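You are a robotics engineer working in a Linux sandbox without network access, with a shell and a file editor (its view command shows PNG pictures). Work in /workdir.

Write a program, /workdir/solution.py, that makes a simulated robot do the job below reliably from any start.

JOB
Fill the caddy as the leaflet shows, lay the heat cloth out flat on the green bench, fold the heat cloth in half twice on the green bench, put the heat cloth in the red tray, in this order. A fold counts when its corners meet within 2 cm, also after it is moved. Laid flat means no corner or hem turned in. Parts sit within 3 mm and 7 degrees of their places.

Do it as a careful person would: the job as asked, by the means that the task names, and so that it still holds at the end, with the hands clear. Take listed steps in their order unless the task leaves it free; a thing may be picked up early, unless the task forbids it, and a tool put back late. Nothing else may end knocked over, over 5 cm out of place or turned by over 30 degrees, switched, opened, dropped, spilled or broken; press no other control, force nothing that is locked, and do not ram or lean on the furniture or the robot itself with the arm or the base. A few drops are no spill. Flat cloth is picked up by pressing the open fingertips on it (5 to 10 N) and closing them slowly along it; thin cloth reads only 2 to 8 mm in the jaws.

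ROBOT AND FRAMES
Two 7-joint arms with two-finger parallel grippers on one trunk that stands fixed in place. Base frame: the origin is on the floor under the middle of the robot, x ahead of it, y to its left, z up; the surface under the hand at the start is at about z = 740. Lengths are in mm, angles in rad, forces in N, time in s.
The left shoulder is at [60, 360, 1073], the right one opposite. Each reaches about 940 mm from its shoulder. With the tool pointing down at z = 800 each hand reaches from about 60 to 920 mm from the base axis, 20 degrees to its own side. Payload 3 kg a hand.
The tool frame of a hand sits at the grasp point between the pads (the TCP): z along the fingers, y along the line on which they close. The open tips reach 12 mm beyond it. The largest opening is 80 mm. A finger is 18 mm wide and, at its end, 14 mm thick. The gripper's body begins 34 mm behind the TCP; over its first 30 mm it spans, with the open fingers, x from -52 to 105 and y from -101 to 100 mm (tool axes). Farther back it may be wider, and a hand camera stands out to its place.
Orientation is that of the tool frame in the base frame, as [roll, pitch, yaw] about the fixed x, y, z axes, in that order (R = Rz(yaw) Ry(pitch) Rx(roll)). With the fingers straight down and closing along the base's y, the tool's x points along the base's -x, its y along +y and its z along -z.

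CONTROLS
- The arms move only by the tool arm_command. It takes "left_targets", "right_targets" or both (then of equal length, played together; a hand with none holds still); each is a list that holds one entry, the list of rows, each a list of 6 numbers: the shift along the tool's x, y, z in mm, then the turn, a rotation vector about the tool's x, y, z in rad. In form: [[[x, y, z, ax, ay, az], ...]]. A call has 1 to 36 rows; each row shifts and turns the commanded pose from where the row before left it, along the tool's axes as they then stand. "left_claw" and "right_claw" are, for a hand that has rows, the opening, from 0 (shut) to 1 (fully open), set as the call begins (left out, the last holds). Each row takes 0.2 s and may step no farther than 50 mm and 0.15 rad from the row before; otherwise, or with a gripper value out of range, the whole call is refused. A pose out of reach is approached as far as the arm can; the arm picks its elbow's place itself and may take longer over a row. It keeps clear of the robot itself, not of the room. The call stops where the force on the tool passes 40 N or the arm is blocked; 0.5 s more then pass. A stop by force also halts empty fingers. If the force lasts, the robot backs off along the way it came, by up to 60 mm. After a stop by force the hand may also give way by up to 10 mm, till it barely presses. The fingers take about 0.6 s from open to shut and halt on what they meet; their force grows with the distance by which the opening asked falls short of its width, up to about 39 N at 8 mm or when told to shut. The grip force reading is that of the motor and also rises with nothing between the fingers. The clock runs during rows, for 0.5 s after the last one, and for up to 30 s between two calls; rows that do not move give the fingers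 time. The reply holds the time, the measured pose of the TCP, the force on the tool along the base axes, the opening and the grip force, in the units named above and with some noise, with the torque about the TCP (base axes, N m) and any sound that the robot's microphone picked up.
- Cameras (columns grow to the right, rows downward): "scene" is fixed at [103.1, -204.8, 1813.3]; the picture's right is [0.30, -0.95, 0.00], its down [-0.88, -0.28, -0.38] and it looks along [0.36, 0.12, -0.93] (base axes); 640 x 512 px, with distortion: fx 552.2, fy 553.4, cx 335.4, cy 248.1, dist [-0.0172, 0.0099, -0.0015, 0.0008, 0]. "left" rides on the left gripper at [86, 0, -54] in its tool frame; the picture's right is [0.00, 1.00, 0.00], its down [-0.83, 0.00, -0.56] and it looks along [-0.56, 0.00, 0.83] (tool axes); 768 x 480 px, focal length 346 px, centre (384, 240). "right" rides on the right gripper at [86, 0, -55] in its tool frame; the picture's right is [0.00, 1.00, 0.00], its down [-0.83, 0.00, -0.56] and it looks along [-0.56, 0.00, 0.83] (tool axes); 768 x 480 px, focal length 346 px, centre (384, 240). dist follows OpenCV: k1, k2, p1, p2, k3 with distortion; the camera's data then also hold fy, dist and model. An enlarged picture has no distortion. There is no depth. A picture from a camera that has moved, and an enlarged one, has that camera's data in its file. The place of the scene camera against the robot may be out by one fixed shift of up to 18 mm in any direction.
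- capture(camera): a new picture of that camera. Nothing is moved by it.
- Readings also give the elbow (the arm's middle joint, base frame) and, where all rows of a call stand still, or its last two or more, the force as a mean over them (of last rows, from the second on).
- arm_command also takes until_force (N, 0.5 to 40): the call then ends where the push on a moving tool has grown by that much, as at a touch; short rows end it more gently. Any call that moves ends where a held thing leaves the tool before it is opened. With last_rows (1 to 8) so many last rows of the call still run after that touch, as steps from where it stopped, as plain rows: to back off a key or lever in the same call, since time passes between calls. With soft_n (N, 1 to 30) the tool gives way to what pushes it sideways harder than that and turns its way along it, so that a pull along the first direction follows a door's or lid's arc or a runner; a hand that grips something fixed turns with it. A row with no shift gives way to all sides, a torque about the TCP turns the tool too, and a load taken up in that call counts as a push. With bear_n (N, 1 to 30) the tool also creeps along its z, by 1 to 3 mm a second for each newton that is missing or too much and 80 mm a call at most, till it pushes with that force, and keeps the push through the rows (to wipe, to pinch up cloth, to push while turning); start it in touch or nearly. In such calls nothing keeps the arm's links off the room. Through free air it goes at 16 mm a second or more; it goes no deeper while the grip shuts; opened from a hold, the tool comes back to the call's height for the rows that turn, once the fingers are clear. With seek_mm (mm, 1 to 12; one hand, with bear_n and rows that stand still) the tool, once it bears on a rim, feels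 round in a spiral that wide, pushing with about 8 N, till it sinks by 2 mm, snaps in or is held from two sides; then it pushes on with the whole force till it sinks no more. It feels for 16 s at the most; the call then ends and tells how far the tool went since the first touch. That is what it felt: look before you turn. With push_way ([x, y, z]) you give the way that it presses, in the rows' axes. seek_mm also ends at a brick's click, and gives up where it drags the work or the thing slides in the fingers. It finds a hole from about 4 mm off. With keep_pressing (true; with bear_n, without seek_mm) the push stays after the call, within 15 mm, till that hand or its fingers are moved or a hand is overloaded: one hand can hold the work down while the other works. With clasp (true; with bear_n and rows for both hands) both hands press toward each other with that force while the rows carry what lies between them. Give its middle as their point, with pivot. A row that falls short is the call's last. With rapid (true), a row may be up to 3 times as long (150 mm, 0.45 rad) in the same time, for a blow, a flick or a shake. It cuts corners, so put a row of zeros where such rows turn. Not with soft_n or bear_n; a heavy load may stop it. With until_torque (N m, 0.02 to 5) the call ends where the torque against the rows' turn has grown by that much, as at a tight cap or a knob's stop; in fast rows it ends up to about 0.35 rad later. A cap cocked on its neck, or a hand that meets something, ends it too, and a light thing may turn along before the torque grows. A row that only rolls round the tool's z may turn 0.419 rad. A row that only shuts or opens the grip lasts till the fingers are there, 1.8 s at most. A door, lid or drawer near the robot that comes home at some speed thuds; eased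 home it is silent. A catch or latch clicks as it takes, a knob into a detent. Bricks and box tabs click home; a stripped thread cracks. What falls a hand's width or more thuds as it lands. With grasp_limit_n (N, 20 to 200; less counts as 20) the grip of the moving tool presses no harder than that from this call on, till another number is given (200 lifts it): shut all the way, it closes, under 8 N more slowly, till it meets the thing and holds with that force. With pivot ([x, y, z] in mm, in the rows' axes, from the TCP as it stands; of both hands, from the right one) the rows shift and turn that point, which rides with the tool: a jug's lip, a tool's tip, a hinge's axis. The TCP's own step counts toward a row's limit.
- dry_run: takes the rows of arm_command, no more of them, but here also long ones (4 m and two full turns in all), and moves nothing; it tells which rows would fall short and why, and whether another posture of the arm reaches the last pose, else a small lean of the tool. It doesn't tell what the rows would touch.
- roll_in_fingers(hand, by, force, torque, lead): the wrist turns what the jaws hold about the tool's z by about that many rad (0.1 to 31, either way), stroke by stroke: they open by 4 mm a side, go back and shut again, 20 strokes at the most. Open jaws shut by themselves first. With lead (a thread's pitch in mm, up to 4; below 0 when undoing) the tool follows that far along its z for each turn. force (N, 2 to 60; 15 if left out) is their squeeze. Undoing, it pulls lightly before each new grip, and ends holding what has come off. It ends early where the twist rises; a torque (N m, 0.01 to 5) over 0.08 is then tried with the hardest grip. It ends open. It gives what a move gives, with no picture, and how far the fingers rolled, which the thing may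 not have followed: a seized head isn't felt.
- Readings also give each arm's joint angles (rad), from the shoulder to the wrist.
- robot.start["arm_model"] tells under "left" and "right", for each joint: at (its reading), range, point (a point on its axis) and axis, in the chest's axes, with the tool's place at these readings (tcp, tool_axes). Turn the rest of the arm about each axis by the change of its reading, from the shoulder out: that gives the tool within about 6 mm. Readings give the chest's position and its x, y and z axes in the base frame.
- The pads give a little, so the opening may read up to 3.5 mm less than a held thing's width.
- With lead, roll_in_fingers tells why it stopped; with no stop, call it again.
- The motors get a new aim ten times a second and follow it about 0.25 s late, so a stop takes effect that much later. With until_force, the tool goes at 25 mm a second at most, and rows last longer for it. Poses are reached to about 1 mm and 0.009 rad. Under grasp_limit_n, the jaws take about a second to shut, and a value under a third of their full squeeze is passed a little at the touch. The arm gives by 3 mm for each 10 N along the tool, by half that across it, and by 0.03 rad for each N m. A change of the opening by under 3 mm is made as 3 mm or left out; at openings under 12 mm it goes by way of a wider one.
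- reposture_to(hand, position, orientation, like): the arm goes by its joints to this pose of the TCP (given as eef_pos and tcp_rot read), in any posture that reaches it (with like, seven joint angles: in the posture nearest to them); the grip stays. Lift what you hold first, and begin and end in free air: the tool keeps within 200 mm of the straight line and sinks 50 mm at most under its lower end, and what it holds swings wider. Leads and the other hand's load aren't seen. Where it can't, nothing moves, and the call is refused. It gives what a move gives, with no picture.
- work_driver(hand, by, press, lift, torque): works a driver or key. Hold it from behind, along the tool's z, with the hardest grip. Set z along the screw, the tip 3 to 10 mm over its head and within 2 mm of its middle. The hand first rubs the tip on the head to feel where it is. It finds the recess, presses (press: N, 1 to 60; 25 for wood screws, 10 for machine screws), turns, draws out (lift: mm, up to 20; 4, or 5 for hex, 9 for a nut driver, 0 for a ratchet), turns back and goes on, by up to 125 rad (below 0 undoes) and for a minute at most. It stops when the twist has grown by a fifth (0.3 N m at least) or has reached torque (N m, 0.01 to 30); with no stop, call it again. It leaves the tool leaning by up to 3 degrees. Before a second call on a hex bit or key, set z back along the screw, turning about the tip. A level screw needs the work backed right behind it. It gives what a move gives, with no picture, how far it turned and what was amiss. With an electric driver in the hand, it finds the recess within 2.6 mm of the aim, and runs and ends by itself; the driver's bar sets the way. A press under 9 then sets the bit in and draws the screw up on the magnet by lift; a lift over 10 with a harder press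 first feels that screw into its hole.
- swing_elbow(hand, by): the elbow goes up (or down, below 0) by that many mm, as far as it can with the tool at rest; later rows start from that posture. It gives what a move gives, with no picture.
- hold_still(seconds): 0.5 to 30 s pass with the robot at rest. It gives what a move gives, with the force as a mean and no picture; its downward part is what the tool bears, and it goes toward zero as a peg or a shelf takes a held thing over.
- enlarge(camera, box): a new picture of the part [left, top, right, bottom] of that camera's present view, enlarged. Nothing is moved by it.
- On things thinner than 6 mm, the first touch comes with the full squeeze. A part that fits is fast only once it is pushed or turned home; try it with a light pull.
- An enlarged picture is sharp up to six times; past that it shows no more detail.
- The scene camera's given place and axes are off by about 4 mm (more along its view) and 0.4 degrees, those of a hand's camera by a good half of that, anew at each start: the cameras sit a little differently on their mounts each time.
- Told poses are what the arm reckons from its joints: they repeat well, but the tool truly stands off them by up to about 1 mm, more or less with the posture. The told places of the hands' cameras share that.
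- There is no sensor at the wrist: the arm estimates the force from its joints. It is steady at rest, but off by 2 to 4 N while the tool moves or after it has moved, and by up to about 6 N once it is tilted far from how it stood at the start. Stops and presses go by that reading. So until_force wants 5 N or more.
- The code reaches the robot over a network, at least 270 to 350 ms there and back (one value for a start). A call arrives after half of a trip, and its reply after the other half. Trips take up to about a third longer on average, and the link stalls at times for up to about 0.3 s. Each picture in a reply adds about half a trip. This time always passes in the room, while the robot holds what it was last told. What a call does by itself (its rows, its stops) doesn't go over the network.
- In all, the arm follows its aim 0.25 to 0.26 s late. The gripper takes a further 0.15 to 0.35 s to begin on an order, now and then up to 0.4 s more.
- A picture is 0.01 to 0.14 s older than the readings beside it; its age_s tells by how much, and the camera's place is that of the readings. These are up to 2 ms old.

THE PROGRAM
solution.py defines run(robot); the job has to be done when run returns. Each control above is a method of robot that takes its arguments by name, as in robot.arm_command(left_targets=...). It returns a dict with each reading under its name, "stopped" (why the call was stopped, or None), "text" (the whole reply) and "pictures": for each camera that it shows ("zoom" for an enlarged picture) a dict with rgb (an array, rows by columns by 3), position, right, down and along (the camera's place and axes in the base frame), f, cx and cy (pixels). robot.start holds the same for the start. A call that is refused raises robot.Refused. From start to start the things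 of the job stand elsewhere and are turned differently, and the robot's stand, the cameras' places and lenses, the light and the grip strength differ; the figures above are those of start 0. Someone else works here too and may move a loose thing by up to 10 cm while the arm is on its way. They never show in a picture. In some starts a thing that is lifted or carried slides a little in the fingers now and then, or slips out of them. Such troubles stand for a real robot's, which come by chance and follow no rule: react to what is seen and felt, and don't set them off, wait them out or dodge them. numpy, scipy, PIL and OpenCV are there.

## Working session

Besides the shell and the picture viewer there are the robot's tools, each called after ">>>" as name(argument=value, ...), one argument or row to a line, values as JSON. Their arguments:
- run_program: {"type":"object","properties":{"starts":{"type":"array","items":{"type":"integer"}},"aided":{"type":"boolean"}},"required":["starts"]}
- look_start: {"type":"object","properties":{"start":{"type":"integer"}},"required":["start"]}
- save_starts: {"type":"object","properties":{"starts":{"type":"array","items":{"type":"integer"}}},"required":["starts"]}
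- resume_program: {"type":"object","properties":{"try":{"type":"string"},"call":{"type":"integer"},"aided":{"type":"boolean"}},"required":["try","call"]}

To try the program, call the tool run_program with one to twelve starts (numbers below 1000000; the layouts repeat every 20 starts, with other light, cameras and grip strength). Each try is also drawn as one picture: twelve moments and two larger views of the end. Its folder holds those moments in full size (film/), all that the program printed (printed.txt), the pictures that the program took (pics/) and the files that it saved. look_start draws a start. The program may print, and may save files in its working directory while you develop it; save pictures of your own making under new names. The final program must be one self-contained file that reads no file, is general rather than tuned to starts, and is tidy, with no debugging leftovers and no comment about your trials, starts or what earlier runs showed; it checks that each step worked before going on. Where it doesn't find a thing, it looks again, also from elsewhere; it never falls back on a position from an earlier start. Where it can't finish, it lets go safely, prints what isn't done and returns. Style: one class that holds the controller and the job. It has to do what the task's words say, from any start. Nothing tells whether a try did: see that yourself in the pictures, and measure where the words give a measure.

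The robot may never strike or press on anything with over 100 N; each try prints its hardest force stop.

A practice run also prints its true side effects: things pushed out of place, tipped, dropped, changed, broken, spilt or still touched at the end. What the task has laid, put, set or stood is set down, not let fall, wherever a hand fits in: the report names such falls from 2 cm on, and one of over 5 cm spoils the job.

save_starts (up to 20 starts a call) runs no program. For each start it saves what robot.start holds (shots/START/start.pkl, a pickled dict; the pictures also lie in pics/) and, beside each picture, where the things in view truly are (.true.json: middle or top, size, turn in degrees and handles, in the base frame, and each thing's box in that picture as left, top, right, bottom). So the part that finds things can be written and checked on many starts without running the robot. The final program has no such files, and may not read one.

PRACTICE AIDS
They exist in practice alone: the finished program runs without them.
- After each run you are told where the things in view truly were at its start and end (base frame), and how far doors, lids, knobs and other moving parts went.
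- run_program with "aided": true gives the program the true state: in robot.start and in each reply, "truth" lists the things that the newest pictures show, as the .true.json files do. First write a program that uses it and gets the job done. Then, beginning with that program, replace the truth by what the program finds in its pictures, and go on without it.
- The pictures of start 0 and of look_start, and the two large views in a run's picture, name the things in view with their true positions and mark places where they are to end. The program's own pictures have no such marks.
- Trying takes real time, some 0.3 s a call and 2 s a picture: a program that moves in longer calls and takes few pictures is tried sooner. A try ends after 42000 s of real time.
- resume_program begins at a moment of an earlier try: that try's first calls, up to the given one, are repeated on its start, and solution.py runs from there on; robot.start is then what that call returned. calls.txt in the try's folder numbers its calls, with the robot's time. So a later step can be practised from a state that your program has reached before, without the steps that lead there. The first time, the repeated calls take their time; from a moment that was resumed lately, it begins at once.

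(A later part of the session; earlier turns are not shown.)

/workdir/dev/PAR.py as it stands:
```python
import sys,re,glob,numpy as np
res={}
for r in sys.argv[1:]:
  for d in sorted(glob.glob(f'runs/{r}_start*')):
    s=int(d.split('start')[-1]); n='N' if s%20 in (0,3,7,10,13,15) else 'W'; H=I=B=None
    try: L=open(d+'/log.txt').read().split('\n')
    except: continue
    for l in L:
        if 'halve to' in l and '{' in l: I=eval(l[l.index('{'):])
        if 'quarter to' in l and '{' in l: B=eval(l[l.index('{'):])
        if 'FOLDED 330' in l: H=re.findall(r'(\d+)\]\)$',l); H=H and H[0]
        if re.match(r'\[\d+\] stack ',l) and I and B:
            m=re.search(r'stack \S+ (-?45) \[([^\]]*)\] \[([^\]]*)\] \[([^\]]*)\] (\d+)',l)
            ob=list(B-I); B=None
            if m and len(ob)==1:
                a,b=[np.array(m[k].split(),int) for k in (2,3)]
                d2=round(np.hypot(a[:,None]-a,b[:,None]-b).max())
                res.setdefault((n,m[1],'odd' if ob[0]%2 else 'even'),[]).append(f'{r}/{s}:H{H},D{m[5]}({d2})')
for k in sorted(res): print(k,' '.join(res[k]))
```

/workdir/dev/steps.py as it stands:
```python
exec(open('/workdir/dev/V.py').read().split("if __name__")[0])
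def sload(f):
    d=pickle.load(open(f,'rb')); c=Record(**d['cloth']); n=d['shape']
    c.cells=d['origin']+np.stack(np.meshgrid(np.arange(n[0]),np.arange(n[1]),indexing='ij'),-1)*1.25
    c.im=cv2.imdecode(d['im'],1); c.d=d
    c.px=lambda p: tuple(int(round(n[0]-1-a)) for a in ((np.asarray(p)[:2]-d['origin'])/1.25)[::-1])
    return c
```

```bash
cd /workdir; for d in runs/167_start*; do echo "== ${d##*start}"; grep -E 'DRAG|stack|fin held|Traceback|UNFIN' $d/log.txt | cut -c1-150 | sed 's/  */ /g; s/(\[\[.*//'; done
```

```text
== 492
[640] stack 0 -45 [-1 0 4 -1] [ 3 0 -10 -4] [ 0 1 11 13] 18 14 4.7
[671] stack dragged -45 [-2 0 3 -1] [ 2 0 -11 -4] [ 0 1 10 12] 16 13 80.0
[737] fin held 3.9 
[753] stack stowed -45 [-2 0 7 1] [ 1 0 -9 -5] [ 4 5 15 16] 17 13 17.9
== 493
[514] UNFINISHED dev time limit
== 494
[510] UNFINISHED dev time limit
== 495
[417] stack 0 45 [-2 0 7 1] [ 0 0 -11 -8] [0 1 3 4] 15 14 4.8
[473] DRAG D 1 6.4 -> 6.0 along [12.6 12.6 13.1 13.5] out [2.1 2.1 3. 1.6] z [0. 1. 2. 4.] D 13 13
[494] DRAG F 1 6.0 -> 6.3 along [10.8 9.9 9.9 9.9] out [0.9 1.3 1.3 1.3] z [0. 1. 3. 4.] D 13 14
[520] DRAG G 1 6.3 -> 6.3 along [0. 0. 0. 0.] out [0. 0. 0. 0.] z [0. 1. 3. 4.] D 14 14
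[542] DRAG A 1 6.3 -> 6.2 along [12.9 13.8 13.4 13.8] out [-1.5 -2. -0.6 -2. ] z [0. 1. 3. 4.] D 14 14
[568] DRAG B 1 6.2 -> 5.7 along [0. 0. 0.9 0.5] out [ 0. 0. -0.5 0.9] z [0. 1. 3. 4.] D 14 13
[588] DRAG C 1 5.7 -> 5.0 along [10.1 10.1 11.5 11. ] out [-4.5 -4.5 -4.1 -5. ] z [0. 1. 3. 4.] D 13 12
[588] stack dragged 45 [-3 0 6 -2] [-1 0 -7 -6] [0 1 3 4] 12 11 0.0
[662] fin held 4.2 
[677] stack stowed 45 [-5 0 7 0] [ 1 0 -6 -6] [4 5 7 8] 14 14 18.2
== 496
[609] stack 0 -45 [5 0 8 4] [-3 0 -8 -4] [0 1 3 4] 12 12 4.8
[668] DRAG C 1 3.7 -> 3.6 along [15.1 15.1 15.1 15.4] out [-4.7 -4.7 -4.7 -5.7] z [0. 1. 3. 4.] D 11 11
[668] stack dragged -45 [5 0 8 3] [-3 0 -7 -4] [0 1 3 4] 11 11 0.0
[738] fin held 0.0 
[745] stack stowed -45 [4 0 7 2] [-4 0 -8 -6] [0 1 4 4] 11 10 18.0
== 497
[468] stack 0 -45 [-2 0 5 1] [ 4 0 -4 -4] [0 2 2 4] 10 10 4.6
[524] DRAG B 1 4.7 -> 4.9 along [ 9.5 10.8 10.4 9.5] out [3.3 2.8 3.7 3.3] z [0. 1. 2. 4.] D 10 10
[544] DRAG C 1 4.9 -> 4.3 along [11. 10.6 10.6 12.9] out [-4.8 -3.9 -3.9 -4. ] z [0. 1. 3. 5.] D 10 10
[564] DRAG D 1 4.3 -> 4.9 along [12.6 11.7 11.7 10.8] out [1.4 1. 1. 0.6] z [0. 1. 3. 5.] D 10 11
[585] DRAG F 1 4.9 -> 4.6 along [11.6 12.5 12.5 12.5] out [-1.3 -0.8 -0.8 -0.8] z [0. 1. 3. 5.] D 11 10
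[605] DRAG G 1 4.6 -> 4.6 along [0. 0. 0. 0.] out [0. 0. 0. 0.] z [0. 1. 3. 5.] D 10 10
[626] DRAG A 1 4.6 -> 4.3 along [12.9 12.9 13.8 12.9] out [-1.7 -1.7 -1.3 -1.7] z [0. 1. 3. 5.] D 10 10
[626] stack dragged -45 [-2 0 6 0] [ 3 0 -3 -4] [0 1 3 5] 10 9 0.0
[694] fin held 4.2 
[711] stack stowed -45 [-3 0 7 2] [ 2 0 -3 -5] [4 5 7 9] 12 11 18.0
== 498
[493] UNFINISHED dev time limit
== 499
[446] stack 0 -45 [-4 0 5 2] [ 3 0 -4 0] [0 3 5 6] 12 11 5.0
[503] DRAG G 1 4.2 -> 3.5 along [5.8 6. 7. 6.7] out [1.7 0.7 1. 1.9] z [0. 3. 4. 7.] D 12 10
[524] DRAG A 1 3.5 -> 3.8 along [13.6 12.4 12.4 12.6] out [-0.2 0.4 0.4 -0.5] z [0. 3. 4. 7.] D 10 12
[546] DRAG B 1 3.8 -> 3.5 along [7.7 8.6 8.6 8.6] out [2.2 2.5 2.5 2.5] z [0. 3. 4. 7.] D 12 11
[566] DRAG C 1 3.5 -> 3.5 along [12.5 11.5 11.5 12.5] out [-3.7 -4. -4. -3.7] z [0. 3. 5. 7.] D 11 12
[588] DRAG D 1 3.5 -> 3.3 along [11.7 12.6 12.4 12.6] out [-0.8 -0.5 0.4 -0.5] z [0. 3. 5. 7.] D 12 12
[610] DRAG F 1 3.3 -> 3.0 along [12. 12. 12.9 12. ] out [-1.8 -1.8 -1.5 -1.8] z [0. 2. 4. 6.] D 12 11
[610] stack dragged -45 [-4 0 5 0] [ 1 0 -2 1] [0 2 4 6] 11 10 0.0
[681] fin held 4.3 
[698] stack stowed -45 [-5 0 5 1] [ 1 0 -3 0] [ 4 7 8 11] 11 11 18.2
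== 500
[486] UNFINISHED dev time limit
== 503
[497] stack 0 45 [-4 0 8 -2] [ 6 0 -11 -5] [0 1 6 6] 22 21 4.4
[555] DRAG B 1 7.8 -> 8.3 along [10.4 10.9 10. 10. ] out [2.3 3.2 3.6 3.6] z [0. 1. 6. 6.] D 21 22
[575] DRAG C 1 8.3 -> 7.7 along [10.6 12. 12. 12.4] out [-3.5 -3.2 -3.2 -4.5] z [0. 1. 6. 6.] D 22 21
[598] DRAG D 1 7.7 -> 7.1 along [12.6 11.3 13.1 12.6] out [2.2 1.8 3.1 2.2] z [0. 1. 6. 6.] D 21 20
[619] DRAG F 1 7.1 -> 7.8 along [10.7 11.2 10.3 9.8] out [-1.3 -0.4 0. -0.8] z [0. 1. 6. 6.] D 20 21
[644] DRAG G 1 7.8 -> 7.8 along [0. 0. 0. 0.] out [0. 0. 0. 0.] z [0. 1. 6. 6.] D 21 21
[665] DRAG A 1 7.8 -> 7.5 along [12.9 12.9 13.4 13.4] out [-1.4 -1.4 -0.5 -0.5] z [0. 1. 6. 6.] D 21 21
[665] stack dragged 45 [-5 0 11 -2] [ 4 0 -8 -5] [0 1 6 6] 21 20 0.0
[738] fin held 3.9 
[753] stack stowed 45 [-6 0 11 1] [ 5 0 -9 -6] [ 4 5 9 10] 23 22 17.9
== 507
[592] stack 0 45 [ -2 0 2 -20] [-4 0 4 27] [ 0 2 3 13] 38 36 4.5
[647] DRAG D -1 -12.7 -> -12.7 along [8.3 8.3 8.3 8.3] out [-2.4 -2.4 -2.4 -2.4] z [ 0. 2. 4. 13.] D 38 38
[669] DRAG F -1 -12.7 -> -12.0 along [ 9.2 9.8 10.6 10.6] out [-0.4 -1.2 -0.6 -0.6] z [ 0. 2. 3. 13.] D 38 37
[669] stack dragged 45 [ -1 0 3 -20] [-3 0 3 26] [ 0 2 3 13] 37 34 79.6
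[737] fin held 3.6 
[753] stack stowed 45 [ 0 0 1 -27] [-3 0 4 4] [ 4 6 7 20] 32 28 17.6
== 510
[561] stack 0 45 [ 1 0 12 9] [ -5 0 -21 -20] [0 1 0 3] 24 24 4.6
```

```bash
cd /workdir; cat dev/run_draws.py | head -40; for d in runs/158_start*; do echo "== ${d##*start}"; grep -E 'stage|hang|stack' $d/log.txt | head -8 | cut -c1-170 | sed 's/  */ /g'; done | head -90
```

```text
LIMIT = 1100
_see = Job.see_cloth
def _limited(self, place):
    if self.readings['t'] > LIMIT + getattr(self, 'grace', 0): raise Unfinished('dev time limit')
    return _see(self, place)
Job.see_cloth = _limited
_fs = Job.fold_and_stow
def _graced(self, cloth):
    self.grace = 500; r = _fs(self, cloth); self.grace = 0; return r
Job.fold_and_stow = _graced
def body(job):
    try:
        job.fill_caddy(); save_state(job); job.note('CADDY DONE')
        job.tidy_cloth(); job.note('ALL DONE')
    finally: job.clear_hands()
def run(robot): guarded(Job(Spy(robot)), body)
START = int(os.getcwd().split('start')[-1]) if 'start' in os.getcwd() else 0
_lf = Job.lay_folded
def hang(self, tag):
    X = _c4(self); I, B, A = self.inner, self.lower, {0, 1, 2, 3}
    if X is None:
        self.robot.capture(camera='right'); X = [np.array(t['own_corners']) for t in self.robot.last_truth if 'own_corners' in t][0]
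    order = [list(s)[0] for s in ((A - I) & B, I & B, I - B, A - I - B)]
    p = self.pose('right'); a = 90 if len(self.qplan.lay) > 14 else 0; X = X[order] - p[:3] - orientation(p).apply(FINGERTIP)
    self.note('hang', tag, (X[:, :2] @ heading(a)).round(), (X[:, :2] @ heading(a + 2 * self.qplan.twist)).round(), X[:, 2].round(), self.width('right'))
def lay_folded(self, paths, legs):
    if len(paths) > 1: return _lf(self, paths, legs)
    P = paths['right']; n = legs[2][0]
    def go(a, b, step, rest): return _lf(self, {'right': P[a:b]}, [(b - a, step, rest)])
    if not (go(0, 2, 16, 0) and go(2, 3, 25, 6)): return False
    hang(self, 'top')
    if not go(3, 3 + n, 12, 2): return False
    hang(self, 'low')
    if START in ROCK:
        p = P[2 + n]; tip = p[:3] + orientation(p).apply(FINGERTIP)
        self.lead({'right': np.array([pose_with(FINGERTIP, tip, p + (0, 0, 0, 0, d, 0)) for d in (-22, 20, -15, 12, -7, 0)])}, 12, 4); hang(self, 'rocked')
    if not go(3 + n, 7 + n, 15, 0): return False
    hang(self, 'straight')
    if not go(7 + n, 15 + n, 15, 0): return False
== 342
[711] hang top [-14. -16. -29. -35.] [ 9. -8. 3. 8.] [-208. -209. -214. -211.] 5.0
[717] hang low [ -7. -11. -23. -29.] [ 7. -8. 5. 8.] [-208. -210. -215. -212.] 5.0
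[725] hang straight [-203. -199. -203. -202.] [ 6. 15. 14. 17.] [-27. -26. -25. -24.] 4.5
[731] stack 1 -45 [9 0 5 3] [-3 0 2 4] [0 1 2 3] 10 10 4.2
[735] stack 0 -45 [8 0 5 3] [-4 0 2 4] [0 1 2 3] 10 9 4.8
== 349
[740] hang top [ 5. -8. -21. -20.] [14. 3. 4. 8.] [-208. -218. -212. -212.] 5.1
[746] hang low [ 9. -4. -17. -16.] [14. 3. 4. 8.] [-208. -218. -212. -212.] 5.1
[754] hang straight [-198. -198. -200. -200.] [25. 35. 24. 26.] [-27. -25. -17. -16.] 5.1
[760] stack 1 -45 [7 0 9 8] [-8 0 -8 -5] [ 0 2 10 11] 14 12 4.9
[764] stack 0 -45 [6 0 9 7] [-8 0 -8 -6] [ 0 2 10 10] 14 12 5.3
== 350
[1122] hang top [31. 11. -0. -1.] [ -1. -10. -6. 11.] [-210. -215. -211. -216.] 4.8
[1133] hang low [ 21. -19. -27. -29.] [-4. 2. -8. 11.] [-209. -217. -213. -215.] 4.4
[1143] hang straight [-206. -201. -199. -200.] [11. 19. 6. 20.] [-27. -23. -14. -16.] 4.0
[1150] stack 1 45 [10 0 7 0] [ -5 0 -11 0] [ 0 3 13 11] 16 13 4.0
[1154] stack 0 45 [ 9 0 6 -1] [ -5 0 -11 0] [ 0 3 13 11] 16 13 4.4
== 352
== 353
== 355
[684] hang top [ 1. -10. -14. -16.] [ 9. 1. -11. 11.] [-220. -216. -222. -214.] 4.8
[695] hang low [-10. -23. -26. -25.] [ 7. -14. -26. 4.] [-219. -216. -222. -215.] 4.4
[701] hang rocked [-19. -30. -34. -35.] [ 6. -16. -26. 1.] [-219. -216. -221. -215.] 4.2
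[711] hang straight [-202. -204. -209. -201.] [ 9. 2. 1. 25.] [-24. -23. -20. -24.] 4.2
[718] stack 1 45 [ -5 0 5 -15] [ 4 0 1 17] [0 1 4 0] 26 26 4.1
[722] stack 0 45 [ -4 0 6 -13] [ 5 0 1 18] [0 2 4 0] 27 26 4.6
== 359
[1062] hang top [ -7. -33. -34. -48.] [ 10. -10. -13. -3.] [-217. -214. -214. -211.] 5.0
[1067] hang low [ -2. -29. -29. -42.] [ 8. -7. -13. -3.] [-217. -215. -214. -213.] 5.0
[1074] hang straight [-203. -204. -201. -202.] [21. 10. 6. 7.] [-26. -19. -19. -11.] 5.0
[1081] stack 1 -45 [-8 0 1 0] [ 8 0 -5 -3] [ 1 9 8 17] 21 16 5.0
[1085] stack 0 -45 [-7 0 1 1] [ 9 0 -5 -4] [ 0 9 8 16] 22 16 5.0
== 360
[818] hang top [19. 21. 8. -9.] [11. 2. -4. 7.] [-216. -217. -218. -213.] 5.7
[828] hang low [ -7. -12. -31. -40.] [ 16. -6. -22. -7.] [-216. -216. -215. -209.] 4.9
[838] hang straight [-200. -204. -204. -199.] [-6. 1. -3. 14.] [-25. -24. -20. -12.] 4.9
[846] stack 1 45 [ 1 0 2 -11] [-8 0 -3 7] [ 0 1 6 14] 24 19 4.6
[850] stack 0 45 [ 0 0 2 -10] [-8 0 -3 7] [ 0 1 5 14] 22 17 4.9
== 363
[1148] hang top [-18. -29. -26. -39.] [ 21. -0. -10. -0.] [-213. -214. -219. -210.] 5.7
[1158] hang low [-24. -38. -30. -45.] [ 17. -7. -25. -13.] [-213. -214. -218. -208.] 5.1
[1165] hang rocked [-27. -40. -32. -48.] [ 20. -8. -25. -9.] [-213. -213. -218. -207.] 5.1
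[1176] hang straight [-184. -199. -206. -202.] [52. 25. 3. 8.] [-18. -16. -25. -16.] 4.6
[1183] stack 1 45 [-28 0 19 13] [ 14 0 -14 -13] [ 8 10 0 10] 55 54 4.3
[1187] stack 0 45 [-27 0 18 12] [ 15 0 -16 -14] [ 8 9 1 10] 55 55 4.6
== 367
== 370
[872] hang top [26. 22. 15. 11.] [16. 6. -7. 10.] [-212. -216. -215. -209.] 5.1
[883] hang low [ 2. -6. -18. -17.] [ 24. 4. -14. 4.] [-214. -218. -214. -209.] 4.8
[890] hang rocked [ -1. -13. -27. -24.] [ 26. 3. -14. 6.] [-214. -219. -215. -209.] 4.8
[901] hang straight [-193. -203. -202. -195.] [38. 22. 13. 28.] [-24. -24. -21. -20.] 4.8
[909] stack 1 45 [-17 0 5 -9] [ 9 0 -9 1] [3 3 6 6] 28 28 4.1
[913] stack 0 45 [-16 0 5 -8] [11 0 -9 2] [4 3 6 6] 29 28 4.4
== 373
[611] hang top [35. 21. 13. 8.] [ 5. -8. -9. 6.] [-209. -214. -219. -209.] 4.6
```

```bash
cd /workdir && cat dev/S2.sh; for s in 493 494 498 500 492 496 507 510; do echo "== $s"; grep -E 'flaws|kinds|lay |one |SINK' runs/167_start$s/log.txt | sed -E "s/\(\[[^]]*\]\), //g; s/'//g; s/  */ /g; s/(left|right): //g" | cut -c1-110 | tr '\n' ';'; echo; done
```

```text
#!/bin/bash
# S2.sh RUN : one compact line per start
for d in /workdir/runs/$1_start*; do python - $d <<'P'
import sys,re
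L=open(sys.argv[1]+'/log.txt').read().split('\n'); o=[]
for l in L:
    m=re.match(r'\[(\d+)\] (\S+) ?(.*)',l)
    if not m: continue
    t,k,r=m.groups()
    if k=='CADDY': o.append(f'C{t}')
    elif k=='ATTEMPT': o.append(f'|{t}:')
    elif k=='kinds': o.append('h'+''.join(x[0] for x in re.findall(r"'(corner|hem)'",r)))
    elif k=='rubbed': o.append('r')
    elif k=='cloth' and ')' in r:
        s=float(re.findall(r'([\d.]+)\)\)$',r)[0]) if re.findall(r'([\d.]+)\)\)$',r) else 0
        if 0.6<s<0.9 or (s<=0.6 and not(0.49<s<0.56 or 0.24<s<0.29)): o.append(f'{s:.1f}'[1:])
    elif k=='FOLDED': o.append(('H' if r.startswith('330') else 'Q')+('+' if 'True' in r else '-')+(re.findall(r'(\d+)\]\)$',r) or ['?'])[0])
    elif k=='move' and 'passed its limit' in r: o.append('!'+re.search(r'at (\d+) N',r)[1]+'N')
    elif k=='move' and 'ELBOW' not in r: o.append('!slip' if 'left the tool' in r else '!stop')
    elif k=='ALL': o.append(f'DONE{t}')
    elif k=='UNFINISHED': o.append('UNF '+r)
    elif k=='Traceback': o.append('CRASH')
print(sys.argv[1].split('start')[-1],' '.join(o))
P
done
== 493
[157] flaws False [(123, 2, 47, , 0), (114, 3, 4, , 0), (117, 2, 3, , 0), (75, 4, 5, , 0), (45, 21, 23, T, 0),;[170] kinds {corner, corner};[195] lay 1 124 430 0 268.49 False;[253] flaws False [(12, 5, 6, , 0), (0, 9, 7, , 0)];[266] kinds {corner, corner};[286] lay -1 124 330 0 287.96 False;[343] flaws False [(23, 4, 5, , 0), (8, 10, 8, , 0)];[392] flaws False [(24, 5, 6, , 0), (9, 10, 7, , 1)];[440] flaws False [(23, 5, 5, , 0), (9, 10, 7, , 2)];[454] kinds {corner, corner};[473] lay 1 124 430 0 287.52 False;
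== 494
[154] flaws False [(139, 27, 27, T, 0), (128, 33, 39, T, 0), (125, 5, 3, , 0), (75, 5, 4, , 0), (93, 3, 3, , 0;[168] kinds {corner, hem};[190] lay 1 124 430 0 196.61 False;[248] flaws False [(46, 10, 10, T, 0), (3, 33, 31, T, 0), (38, 4, 4, , 0), (42, 3, 3, , 0), (21, 9, 9, T, 0), ;[261] kinds {corner, corner};[282] lay -1 124 430 0 287.3 False;[338] flaws False [(24, 12, 12, T, 0), (0, 10, 10, , 0)];[350] kinds {corner, corner};[369] lay -1 124 430 0 287.1 False;[430] flaws False [(23, 11, 11, T, 0), (1, 9, 9, , 0)];[475] flaws False [(21, 10, 10, T, 1), (4, 10, 10, , 0)];
== 498
[152] flaws False [(108, 49, 53, T, 0), (97, 11, 13, T, 0), (90, 37, 37, T, 0), (8, 53, 49, , 0), (18, 41, 47,;[165] kinds {corner, hem};[210] flaws False [(97, 3, 51, , 0), (96, 7, 7, , 0), (92, 35, 33, T, 0), (103, 4, 5, , 0), (9, 55, 51, , 0), ;[223] kinds {hem, corner};[269] lay -1 124 360 0 288.28 False;[328] flaws False [(150, 17, 17, T, 0), (133, 9, 10, T, 0), (131, 5, 6, , 0), (104, 6, 5, , 0), (56, 3, 4, , 0;[341] kinds {corner, corner};[367] lay 1 124 430 0 253.14 False;[417] flaws False [(43, 13, 12, T, 0), (42, 7, 6, , 0), (50, 2, 2, , 0), (0, 17, 17, T, 0), (11, 10, 8, , 0), ;[430] kinds {corner, corner};[451] lay -1 124 360 0 286.57 False;
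== 500
[146] flaws False [(133, 13, 15, T, 0), (130, 35, 43, T, 0), (97, 25, 25, T, 0), (82, 17, 17, T, 0), (76, 5, 1;[159] kinds {corner, hem};[184] lay 1 124 430 0 201.42 False;[253] flaws False [(0, 65, 31, T, 0), (56, 10, 11, T, 0), (50, 19, 21, T, 0), (27, 6, 11, , 0), (13, 9, 8, T, ;[266] kinds {corner, corner};[315] flaws False [(54, 12, 12, T, 0), (2, 45, 21, T, 0), (38, 21, 21, T, 0), (27, 6, 11, , 0), (4, 15, 12, , ;[328] kinds {corner, corner};[357] lay -1 124 340 0 288.06 False;[418] flaws False [(41, 14, 13, T, 0), (5, 29, 25, T, 0), (20, 10, 11, T, 0), (14, 11, 11, T, 0), (11, 8, 7, ,;[430] kinds {corner, corner};[454] lay -1 124 340 0 288.86 False;
== 492
[153] flaws False [(128, 29, 35, T, 0), (100, 35, 57, T, 0), (130, 4, 5, , 0), (101, 4, 5, , 0), (75, 4, 6, , ;[165] kinds {corner, corner};[190] lay -1 124 330 0 286.9 False;[245] flaws False [(247, 15, 15, T, 0), (210, 5, 7, , 0), (35, 7, 8, , 0), (27, 7, 8, , 0), (27, 10, 9, T, 0),;[271] kinds {hem, corner};[295] lay 1 124 430 0 250.5 False;[345] flaws False [(62, 23, 25, T, 0), (53, 5, 5, , 0), (0, 21, 15, T, 0), (28, 3, 3, , 0), (14, 10, 8, , 0), ;[358] kinds {corner, corner};[377] lay -1 124 330 0 287.4 False;[441] flaws False [(9, 10, 7, , 0), (3, 9, 9, T, 0)];[490] flaws True [(3, 9, 10, T, 0)];
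== 496
[149] flaws False [(161, 13, 35, T, 0), (138, 27, 43, T, 0), (125, 6, 9, , 0), (114, 27, 37, T, 0), (41, 8, 55;[162] kinds {corner, corner};[222] flaws False [(135, 23, 29, T, 0), (112, 14, 33, T, 0), (93, 8, 41, , 0), (88, 4, 9, , 0), (51, 5, 9, , 0;[234] kinds {corner, corner};[266] lay 1 124 430 0 262.1 False;[329] flaws False [(32, 25, 21, T, 0), (13, 19, 15, T, 0), (14, 10, 8, , 0)];[341] kinds {corner, corner};[360] lay -1 124 430 0 288.5 False;[415] flaws False [(18, 29, 21, T, 0), (8, 19, 17, , 0), (8, 17, 10, , 0)];[471] flaws True [];
== 507
[148] flaws False [(164, 41, 41, T, 0), (164, 6, 10, , 0), (108, 55, 55, T, 0), (105, 5, 6, , 0), (70, 30, 35,;[162] kinds {hem, corner};[213] flaws False [(157, 35, 37, T, 0), (157, 4, 5, , 0), (100, 53, 53, T, 0), (112, 4, 5, , 0), (76, 31, 35, ;[226] kinds {corner, corner};[248] lay 1 124 430 0 221.27 False;[309] flaws False [(10, 10, 3, , 0)];[322] kinds {corner, corner};[340] lay -1 124 390 0 285.04 False;[394] flaws False [(11, 10, 3, , 0)];[413] flaws False [(11, 10, 3, , 1)];
== 510
[152] flaws False [(134, 21, 25, T, 0), (108, 14, 31, T, 0), (90, 21, 41, T, 0), (129, 3, 3, , 0), (38, 49, 51;[165] kinds {corner, hem};[186] lay 1 124 430 0 178.33 False;[252] flaws False [(76, 6, 6, , 0), (57, 7, 7, , 0), (56, 6, 5, , 0)];[265] kinds {corner, corner};[296] lay -1 124 410 0 287.81 False;[351] flaws False [(13, 10, 2, , 0)];[401] flaws True [];
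```

```bash
cd /workdir && cat dev/G.py | head -20; for s in 493 494 507; do grep STEP runs/167_start$s/log.txt | cut -c1-130 | sed 's/\.0//g; s/{.*//'; echo; done; python dev/PAR.py 167; H=200 python dev/G.py 300 6 167:493:2,3,4,5 167:494:3,4,5 167:507:3,4,5,6,8
```

```text
# G.py W C run:start:a-b ... -> cropped montage of steps
import sys; exec(open('/workdir/dev/steps.py').read())
W,C=int(sys.argv[1]),int(sys.argv[2]); ims=[]
for a in sys.argv[3:]:
    r,s,n=a.split(':'); d=sorted(glob.glob(f'/workdir/runs/{r}_start{s}'))[-1]
    ns=[k for p in n.split(',') for k in (range(int(p.split('-')[0]),int(p.split('-')[1])+1) if '-' in p else [int(p)])]
    for k in ns:
        f=f'{d}/steps/{k:02d}.png'
        if not os.path.exists(f): ims.append(np.zeros((W,W,3))); continue
        im=cv2.imread(f)[...,::-1]; c=sload(f[:-3]+'pkl'); m=(c.outline.min(0)+c.outline.max(0))/2; x,y=c.px(m); h=int(os.environ.get('H',170))
        top=im[:26,:].copy(); im=np.pad(im,((200,200),(200,200),(0,0)))[y+200-h:y+200+h,x+200-h:x+200+h].copy()
        msk=(top.min(-1)>245)[:,:2*h]; im[:26][:,:msk.shape[1]][msk]=255
        cv2.putText(im,s,(4,2*h-6),0,0.7,(255,255,0),2); ims.append(im)
sheet(ims,C,W)
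[170] STEP 1 [[408, 42, 742], [391, -92, 744], [482, -220, 741], [561, 18, 741]] 
[266] STEP 2 [[259, -38, 741], [385, -345, 741], [689, -223, 741], [575, 71, 741]] 
[356] STEP 3 [[267, -54, 741], [389, -360, 741], [693, -219, 741], [537, 73, 741]] 
[405] STEP 4 [[267, -54, 741], [389, -360, 741], [693, -219, 741], [537, 73, 741]] 
[454] STEP 5 [[267, -54, 741], [389, -360, 741], [693, -219, 741], [537, 73, 741]] 

[168] STEP 1 [[515, 38, 748], [447, -61, 751], [546, -197, 741], [639, -23, 741]] 
[261] STEP 2 [[381, 54, 741], [374, -225, 741], [705, -255, 741], [668, 24, 741]] 
[350] STEP 3 [[382, 48, 741], [379, -281, 752], [711, -293, 741], [696, 3, 741]] 
[444] STEP 4 [[383, 50, 741], [384, -279, 752], [716, -288, 741], [699, 9, 741]] 
[489] STEP 5 [[401, 58, 741], [403, -270, 752], [733, -259, 741], [707, 28, 741]] 

[162] STEP 1 [[503, -34, 741], [423, -134, 741], [492, -257, 741], [569, -38, 741]] 
[226] STEP 2 [[501, -41, 741], [428, -154, 741], [501, -256, 741], [569, -36, 741]] 
[322] STEP 3 [[356, -12, 741], [386, -337, 741], [711, -312, 741], [683, 3, 753]] 
[413] STEP 4 [[363, -41, 741], [383, -359, 741], [714, -344, 741], [691, -23, 753]] None
[437] STEP 5 [[363, -41, 741], [383, -359, 741], [714, -344, 741], [691, -23, 753]] 
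[502] STEP 6 [[596, -11, 741], [499, -327, 749], [504, -326, 752], [591, -16, 754]] None
[523] STEP 7 [[596, -11, 741], [499, -327, 749], [504, -326, 752], [591, -16, 754]] 
[615] STEP 8 [[618, -137, 744], [614, -137, 743], [610, -137, 741], [629, -167, 754]] None
[631] STEP 9 [[618, -137, 744], [614, -137, 743], [610, -137, 741], [629, -167, 754]] 
[653] STEP 10 [[611, -132, 745], [607, -132, 743], [603, -132, 741], [622, -162, 754]] 
[682] STEP 11 [[604, -124, 744], [600, -125, 743], [597, -125, 741], [615, -154, 754]] None
[723] STEP 12 [[604, -124, 744], [600, -125, 743], [597, -125, 741], [615, -154, 754]] 

('N', '45', 'even') 167/507:H15,D38(36)
('N', '45', 'odd') 167/495:H5,D15(14) 167/503:H4,D22(21) 167/510:H7,D24(24)
('W', '-45', 'odd') 167/492:H5,D18(14) 167/496:H5,D12(11) 167/497:H8,D10(11) 167/499:H8,D12(11)
```

View /workdir/v/m.png

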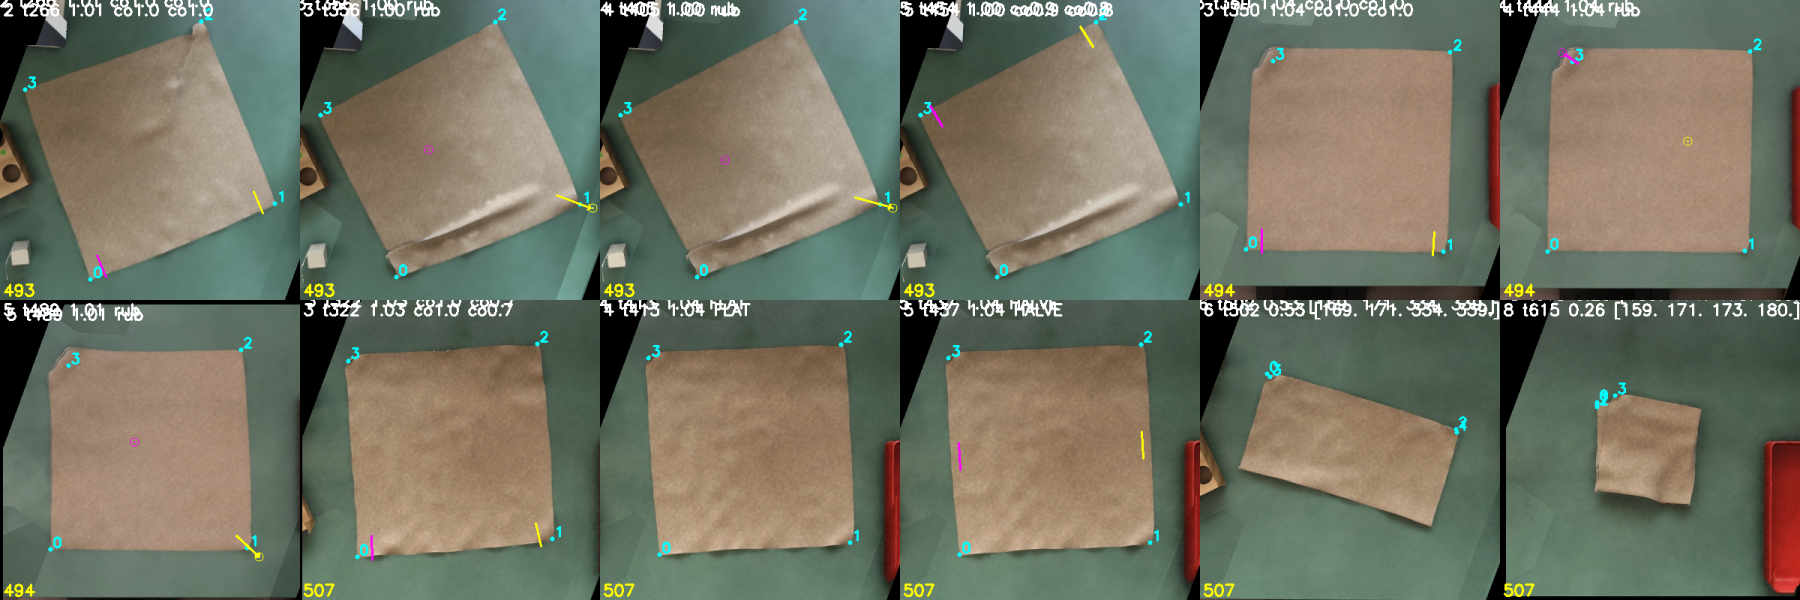

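```bash
cd /workdir && python dev/FN2.py 166 167; grep -n 'fin \|tray' runs/167_start496/log.txt | cut -c1-150 | tail -5; awk '$1>722' runs/167_start496/trace.txt | sed -E 's/\[[^]]*\] w[^|]*\| //; s/ q\[.*e\[[^]]*\]//' | cut -c1-170; echo; awk '$1>678 && $1<697' runs/167_start497/trace.txt | sed -E 's/\[[^]]*\] w[^|]*\| //; s/ q\[.*e\[[^]]*\]//' | cut -c1-170; ls runs/167_start496/steps runs/167_start496/views | tr '\n' ' '; cat dev/U.py | head -30
```

```text
166_start480 8 held 4.8 foot-rel [14.  5.] edge 12.0 [ 7 10 12 15 17 10  9  9  9  9  8]
166_start483 8 held 0.0 foot-rel [11.  7.] edge 12.0 [ 8 12 15 17 16 11  9  9  9  9  8]
166_start484 10 held 5.1 foot-rel [11.  9.] edge 13.0 [ 7 12 15 17 17  9  9  9  8  8  8]
166_start485 13 held 4.3 foot-rel [-29. -46.] edge 12.0 [13 17 19 21 19 14 12 12 11 11 10]
166_start486 7 held 3.7 foot-rel [11.  8.] edge 13.0 [ 8 11 14 16 14 10 10  9  9  9  8]
166_start488 9 held 0.0 foot-rel [12.  4.] edge 13.0 [ 9 13 15 19 18 10 10 10  8  8  8]
166_start488 11 [ 633.22 foot-rel [23.  1.] edge 14.0 [4 7 9 9 8 8 8 7 6 6 6]
166_start488 13  foot-rel [23.  2.] edge 14.0 [3 5 8 9 8 8 8 6 6 6 6]
166_start489 9 held 5.5 foot-rel [-31. -43.] edge 13.0 [11 14 16 17 10  9  8  7  7  7  6]
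166_start491 9 held 4.0 foot-rel [3. 6.] edge 13.0 [10 13 15 17 12 10 10  9  7  6  6]
167_start492 11 held 3.9 foot-rel [8. 8.] edge 13.0 [11 15 17 19 17 10 10 10  9  7  7]
167_start495 14 held 4.2 foot-rel [10.  0.] edge 13.0 [ 7 11 12 14 11 10 10 10 10 10  9]
167_start496 12 held 0.0 foot-rel [16.  3.] edge 13.0 [ 7 10 13 14 10 10 10 10 10 10  9]
167_start497 15 held 4.2 foot-rel [16. -6.] edge 13.0 [ 8 12 14 15 14 10 10 10  8  7  7]
167_start499 15 held 4.3 foot-rel [ 14. -10.] edge 14.0 [ 7 10 12 12  9  8  7  7  7  6  5]
167_start503 15 held 3.9 foot-rel [ 1. -3.] edge 14.0 [ 6  9 11 12  9  9 10 10 10  9  8]
167_start507 12 held 3.6 foot-rel [ 3. 20.] edge 14.0 [13 15 17 20 21 14 14 14 12 12 13]
3:[127] tray [ 548. -474.    2.] [ 542. -384.    2.] 90
71:[685] fin [ 640.38 -249.68] corner [ 651.38 -270.56] angle -70.84
72:[714] tray [ 545. -429.    2.] [ 542. -384.    2.] 43.08
75:[738] fin held 0.0 ([[0, 0, 4], [0, 3, 0], [-6, 0, 1], [4, 3, 4]], [11])
724.3 arm_c {'right_targets': 23, 'right_claw': 46.0} [637.2, -255.7, 879.5] w45.6 g0.0 F[2, -2, 1] []
726.2 arm_c {'right_targets': 5} [636.4, -255.7, 780.5] w45.6 g0.1 F[0, -1, 1] []
728.1 arm_c {'right_targets': 5} [637.2, -255.7, 759.4] w45.6 g0.0 F[-1, -1, 2] []
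729.5 arm_c {'right_targets': 3, 'right_claw': 36.0} [635.0, -260.9, 759.0] w35.5 g0.1 F[2, 0, 0] []
730.9 arm_c {'right_targets': 3, 'right_claw': 36.0} [636.2, -260.4, 756.3] w35.5 g0.2 F[1, -1, 3] []
732.3 arm_c {'right_targets': 3, 'right_claw': 24.0} [636.8, -256.4, 756.1] w23.4 g0.1 F[1, -2, 5] []
733.7 arm_c {'right_targets': 3, 'right_claw': 13.0} [639.7, -251.6, 756.1] w13.2 g0.0 F[0, -3, 9] []
735.0 arm_c {'right_targets': 2, 'right_claw': 8.0} [640.7, -249.4, 756.2] w8.2 g0.2 F[-1, -3, 7] []
736.2 arm_c {'right_targets': 2} [640.4, -249.4, 756.7] w8.4 g0.8 F[1, -2, 3] []
737.8 arm_c {'right_targets': 2, 'right_claw': 0.0} [640.8, -248.9, 756.8] w0.0 g20.2 F[0, -2, 5] []
741.3 arm_c {'right_targets': 2, 'right_claw': 18.0} [640.4, -248.9, 757.8] w17.8 g0.0 F[-1, -2, 0] []
742.7 arm_c {'right_targets': 3} [639.6, -249.6, 769.1] w18.0 g0.1 F[0, 0, 0] []
744.7 arm_c {'right_targets': 6} [639.4, -249.5, 900.1] w18.0 g0.0 F[-1, -2, 1] []

680.8 arm_c {'right_targets': 25, 'right_claw': 46.0} [653.0, -266.5, 879.9] w46.0 g0.0 F[-2, 0, 0] []
682.8 arm_c {'right_targets': 5} [653.9, -265.6, 780.1] w46.0 g0.1 F[-1, 1, 0] []
684.6 arm_c {'right_targets': 5} [653.5, -264.2, 759.6] w46.0 g0.1 F[-1, 1, 1] []
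686.2 arm_c {'right_targets': 4, 'right_claw': 36.0} [652.7, -271.2, 759.0] w36.1 g0.2 F[-2, 2, 1] []
687.6 arm_c {'right_targets': 3, 'right_claw': 36.0} [652.8, -270.5, 756.7] w36.1 g0.1 F[-1, 1, 4] []
689.0 arm_c {'right_targets': 3, 'right_claw': 24.0} [653.6, -265.5, 755.3] w24.0 g0.3 F[-1, 0, 5] []
690.4 arm_c {'right_targets': 3, 'right_claw': 13.0} [654.3, -260.5, 755.0] w12.8 g0.0 F[-2, -1, 4] []
691.6 arm_c {'right_targets': 2, 'right_claw': 8.0} [654.1, -258.2, 755.3] w7.9 g0.8 F[-1, 0, 3] []
692.8 arm_c {'right_targets': 2} [654.0, -259.0, 755.9] w7.9 g1.0 F[-1, 1, 2] []
694.5 arm_c {'right_targets': 2, 'right_claw': 0.0} [654.1, -258.9, 756.2] w4.2 g25.8 F[-1, 2, 1] []
runs/167_start496/steps: 01.pkl 01.png 02.pkl 02.png 03.pkl 03.png 04.pkl 04.png 05.pkl 05.png 06.pkl 06.png 07.pkl 07.png 08.pkl 08.png 09.pkl 09.png 10.pkl 10.png 11.pkl 11.png 12.pkl 12.png  runs/167_start496/views: 001.pkl 002.pkl 003.pkl 004.pkl 005.pkl 006.pkl 007.pkl 008.pkl 009.pkl 010.pkl 011.pkl 012.pkl 013.pkl 014.pkl 015.pkl 016.pkl 017.pkl 018.pkl 019.pkl 020.pkl 021.pkl 022.pkl 023.pkl 024.pkl 025.pkl 026.pkl 027.pkl 028.pkl 029.pkl 030.pkl 031.pkl 032.pkl 033.pkl 034.pkl 035.pkl 036.pkl 037.pkl 038.pkl 039.pkl 040.pkl 041.pkl 042.pkl 043.pkl 044.pkl 045.pkl 046.pkl 047.pkl 048.pkl 049.pkl 050.pkl 051.pkl 052.pkl 053.pkl 054.pkl 055.pkl # U.py RUN [a:b] : upright side views with true corners
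exec(open('/workdir/dev/V.py').read().split("if __name__")[0])
r=sys.argv[1]; ns=eval(f'list(range(1,{nviews(r)}+1))[{sys.argv[2] if len(sys.argv)>2 else ":"}]'); ims=[]
for n in ns:
    v=vload(r,n); im=np.ascontiguousarray(np.clip((v.rgb/np.percentile(v.rgb,97))**0.7*255,0,255).astype(np.uint8))
    for t in v.d['truth'] or []:
        if 'own_corners' in t:
            for i,p in enumerate(project(v,np.array(t['own_corners'],float))): cv2.circle(im,(int(p[0]),int(p[1])),3,[(255,0,0),(0,255,0),(0,128,255),(255,255,0)][i],-1)
    if v.axes[2,1]>0: im=im[::-1,::-1]
    x=int(os.environ.get('X',144)); ims.append(caption(im[:,x:im.shape[1]-x],f"{n} t{v.d['t']:.0f}"))
sheet(ims,int(os.environ.get('C',4)),int(os.environ.get('W',380)))
```

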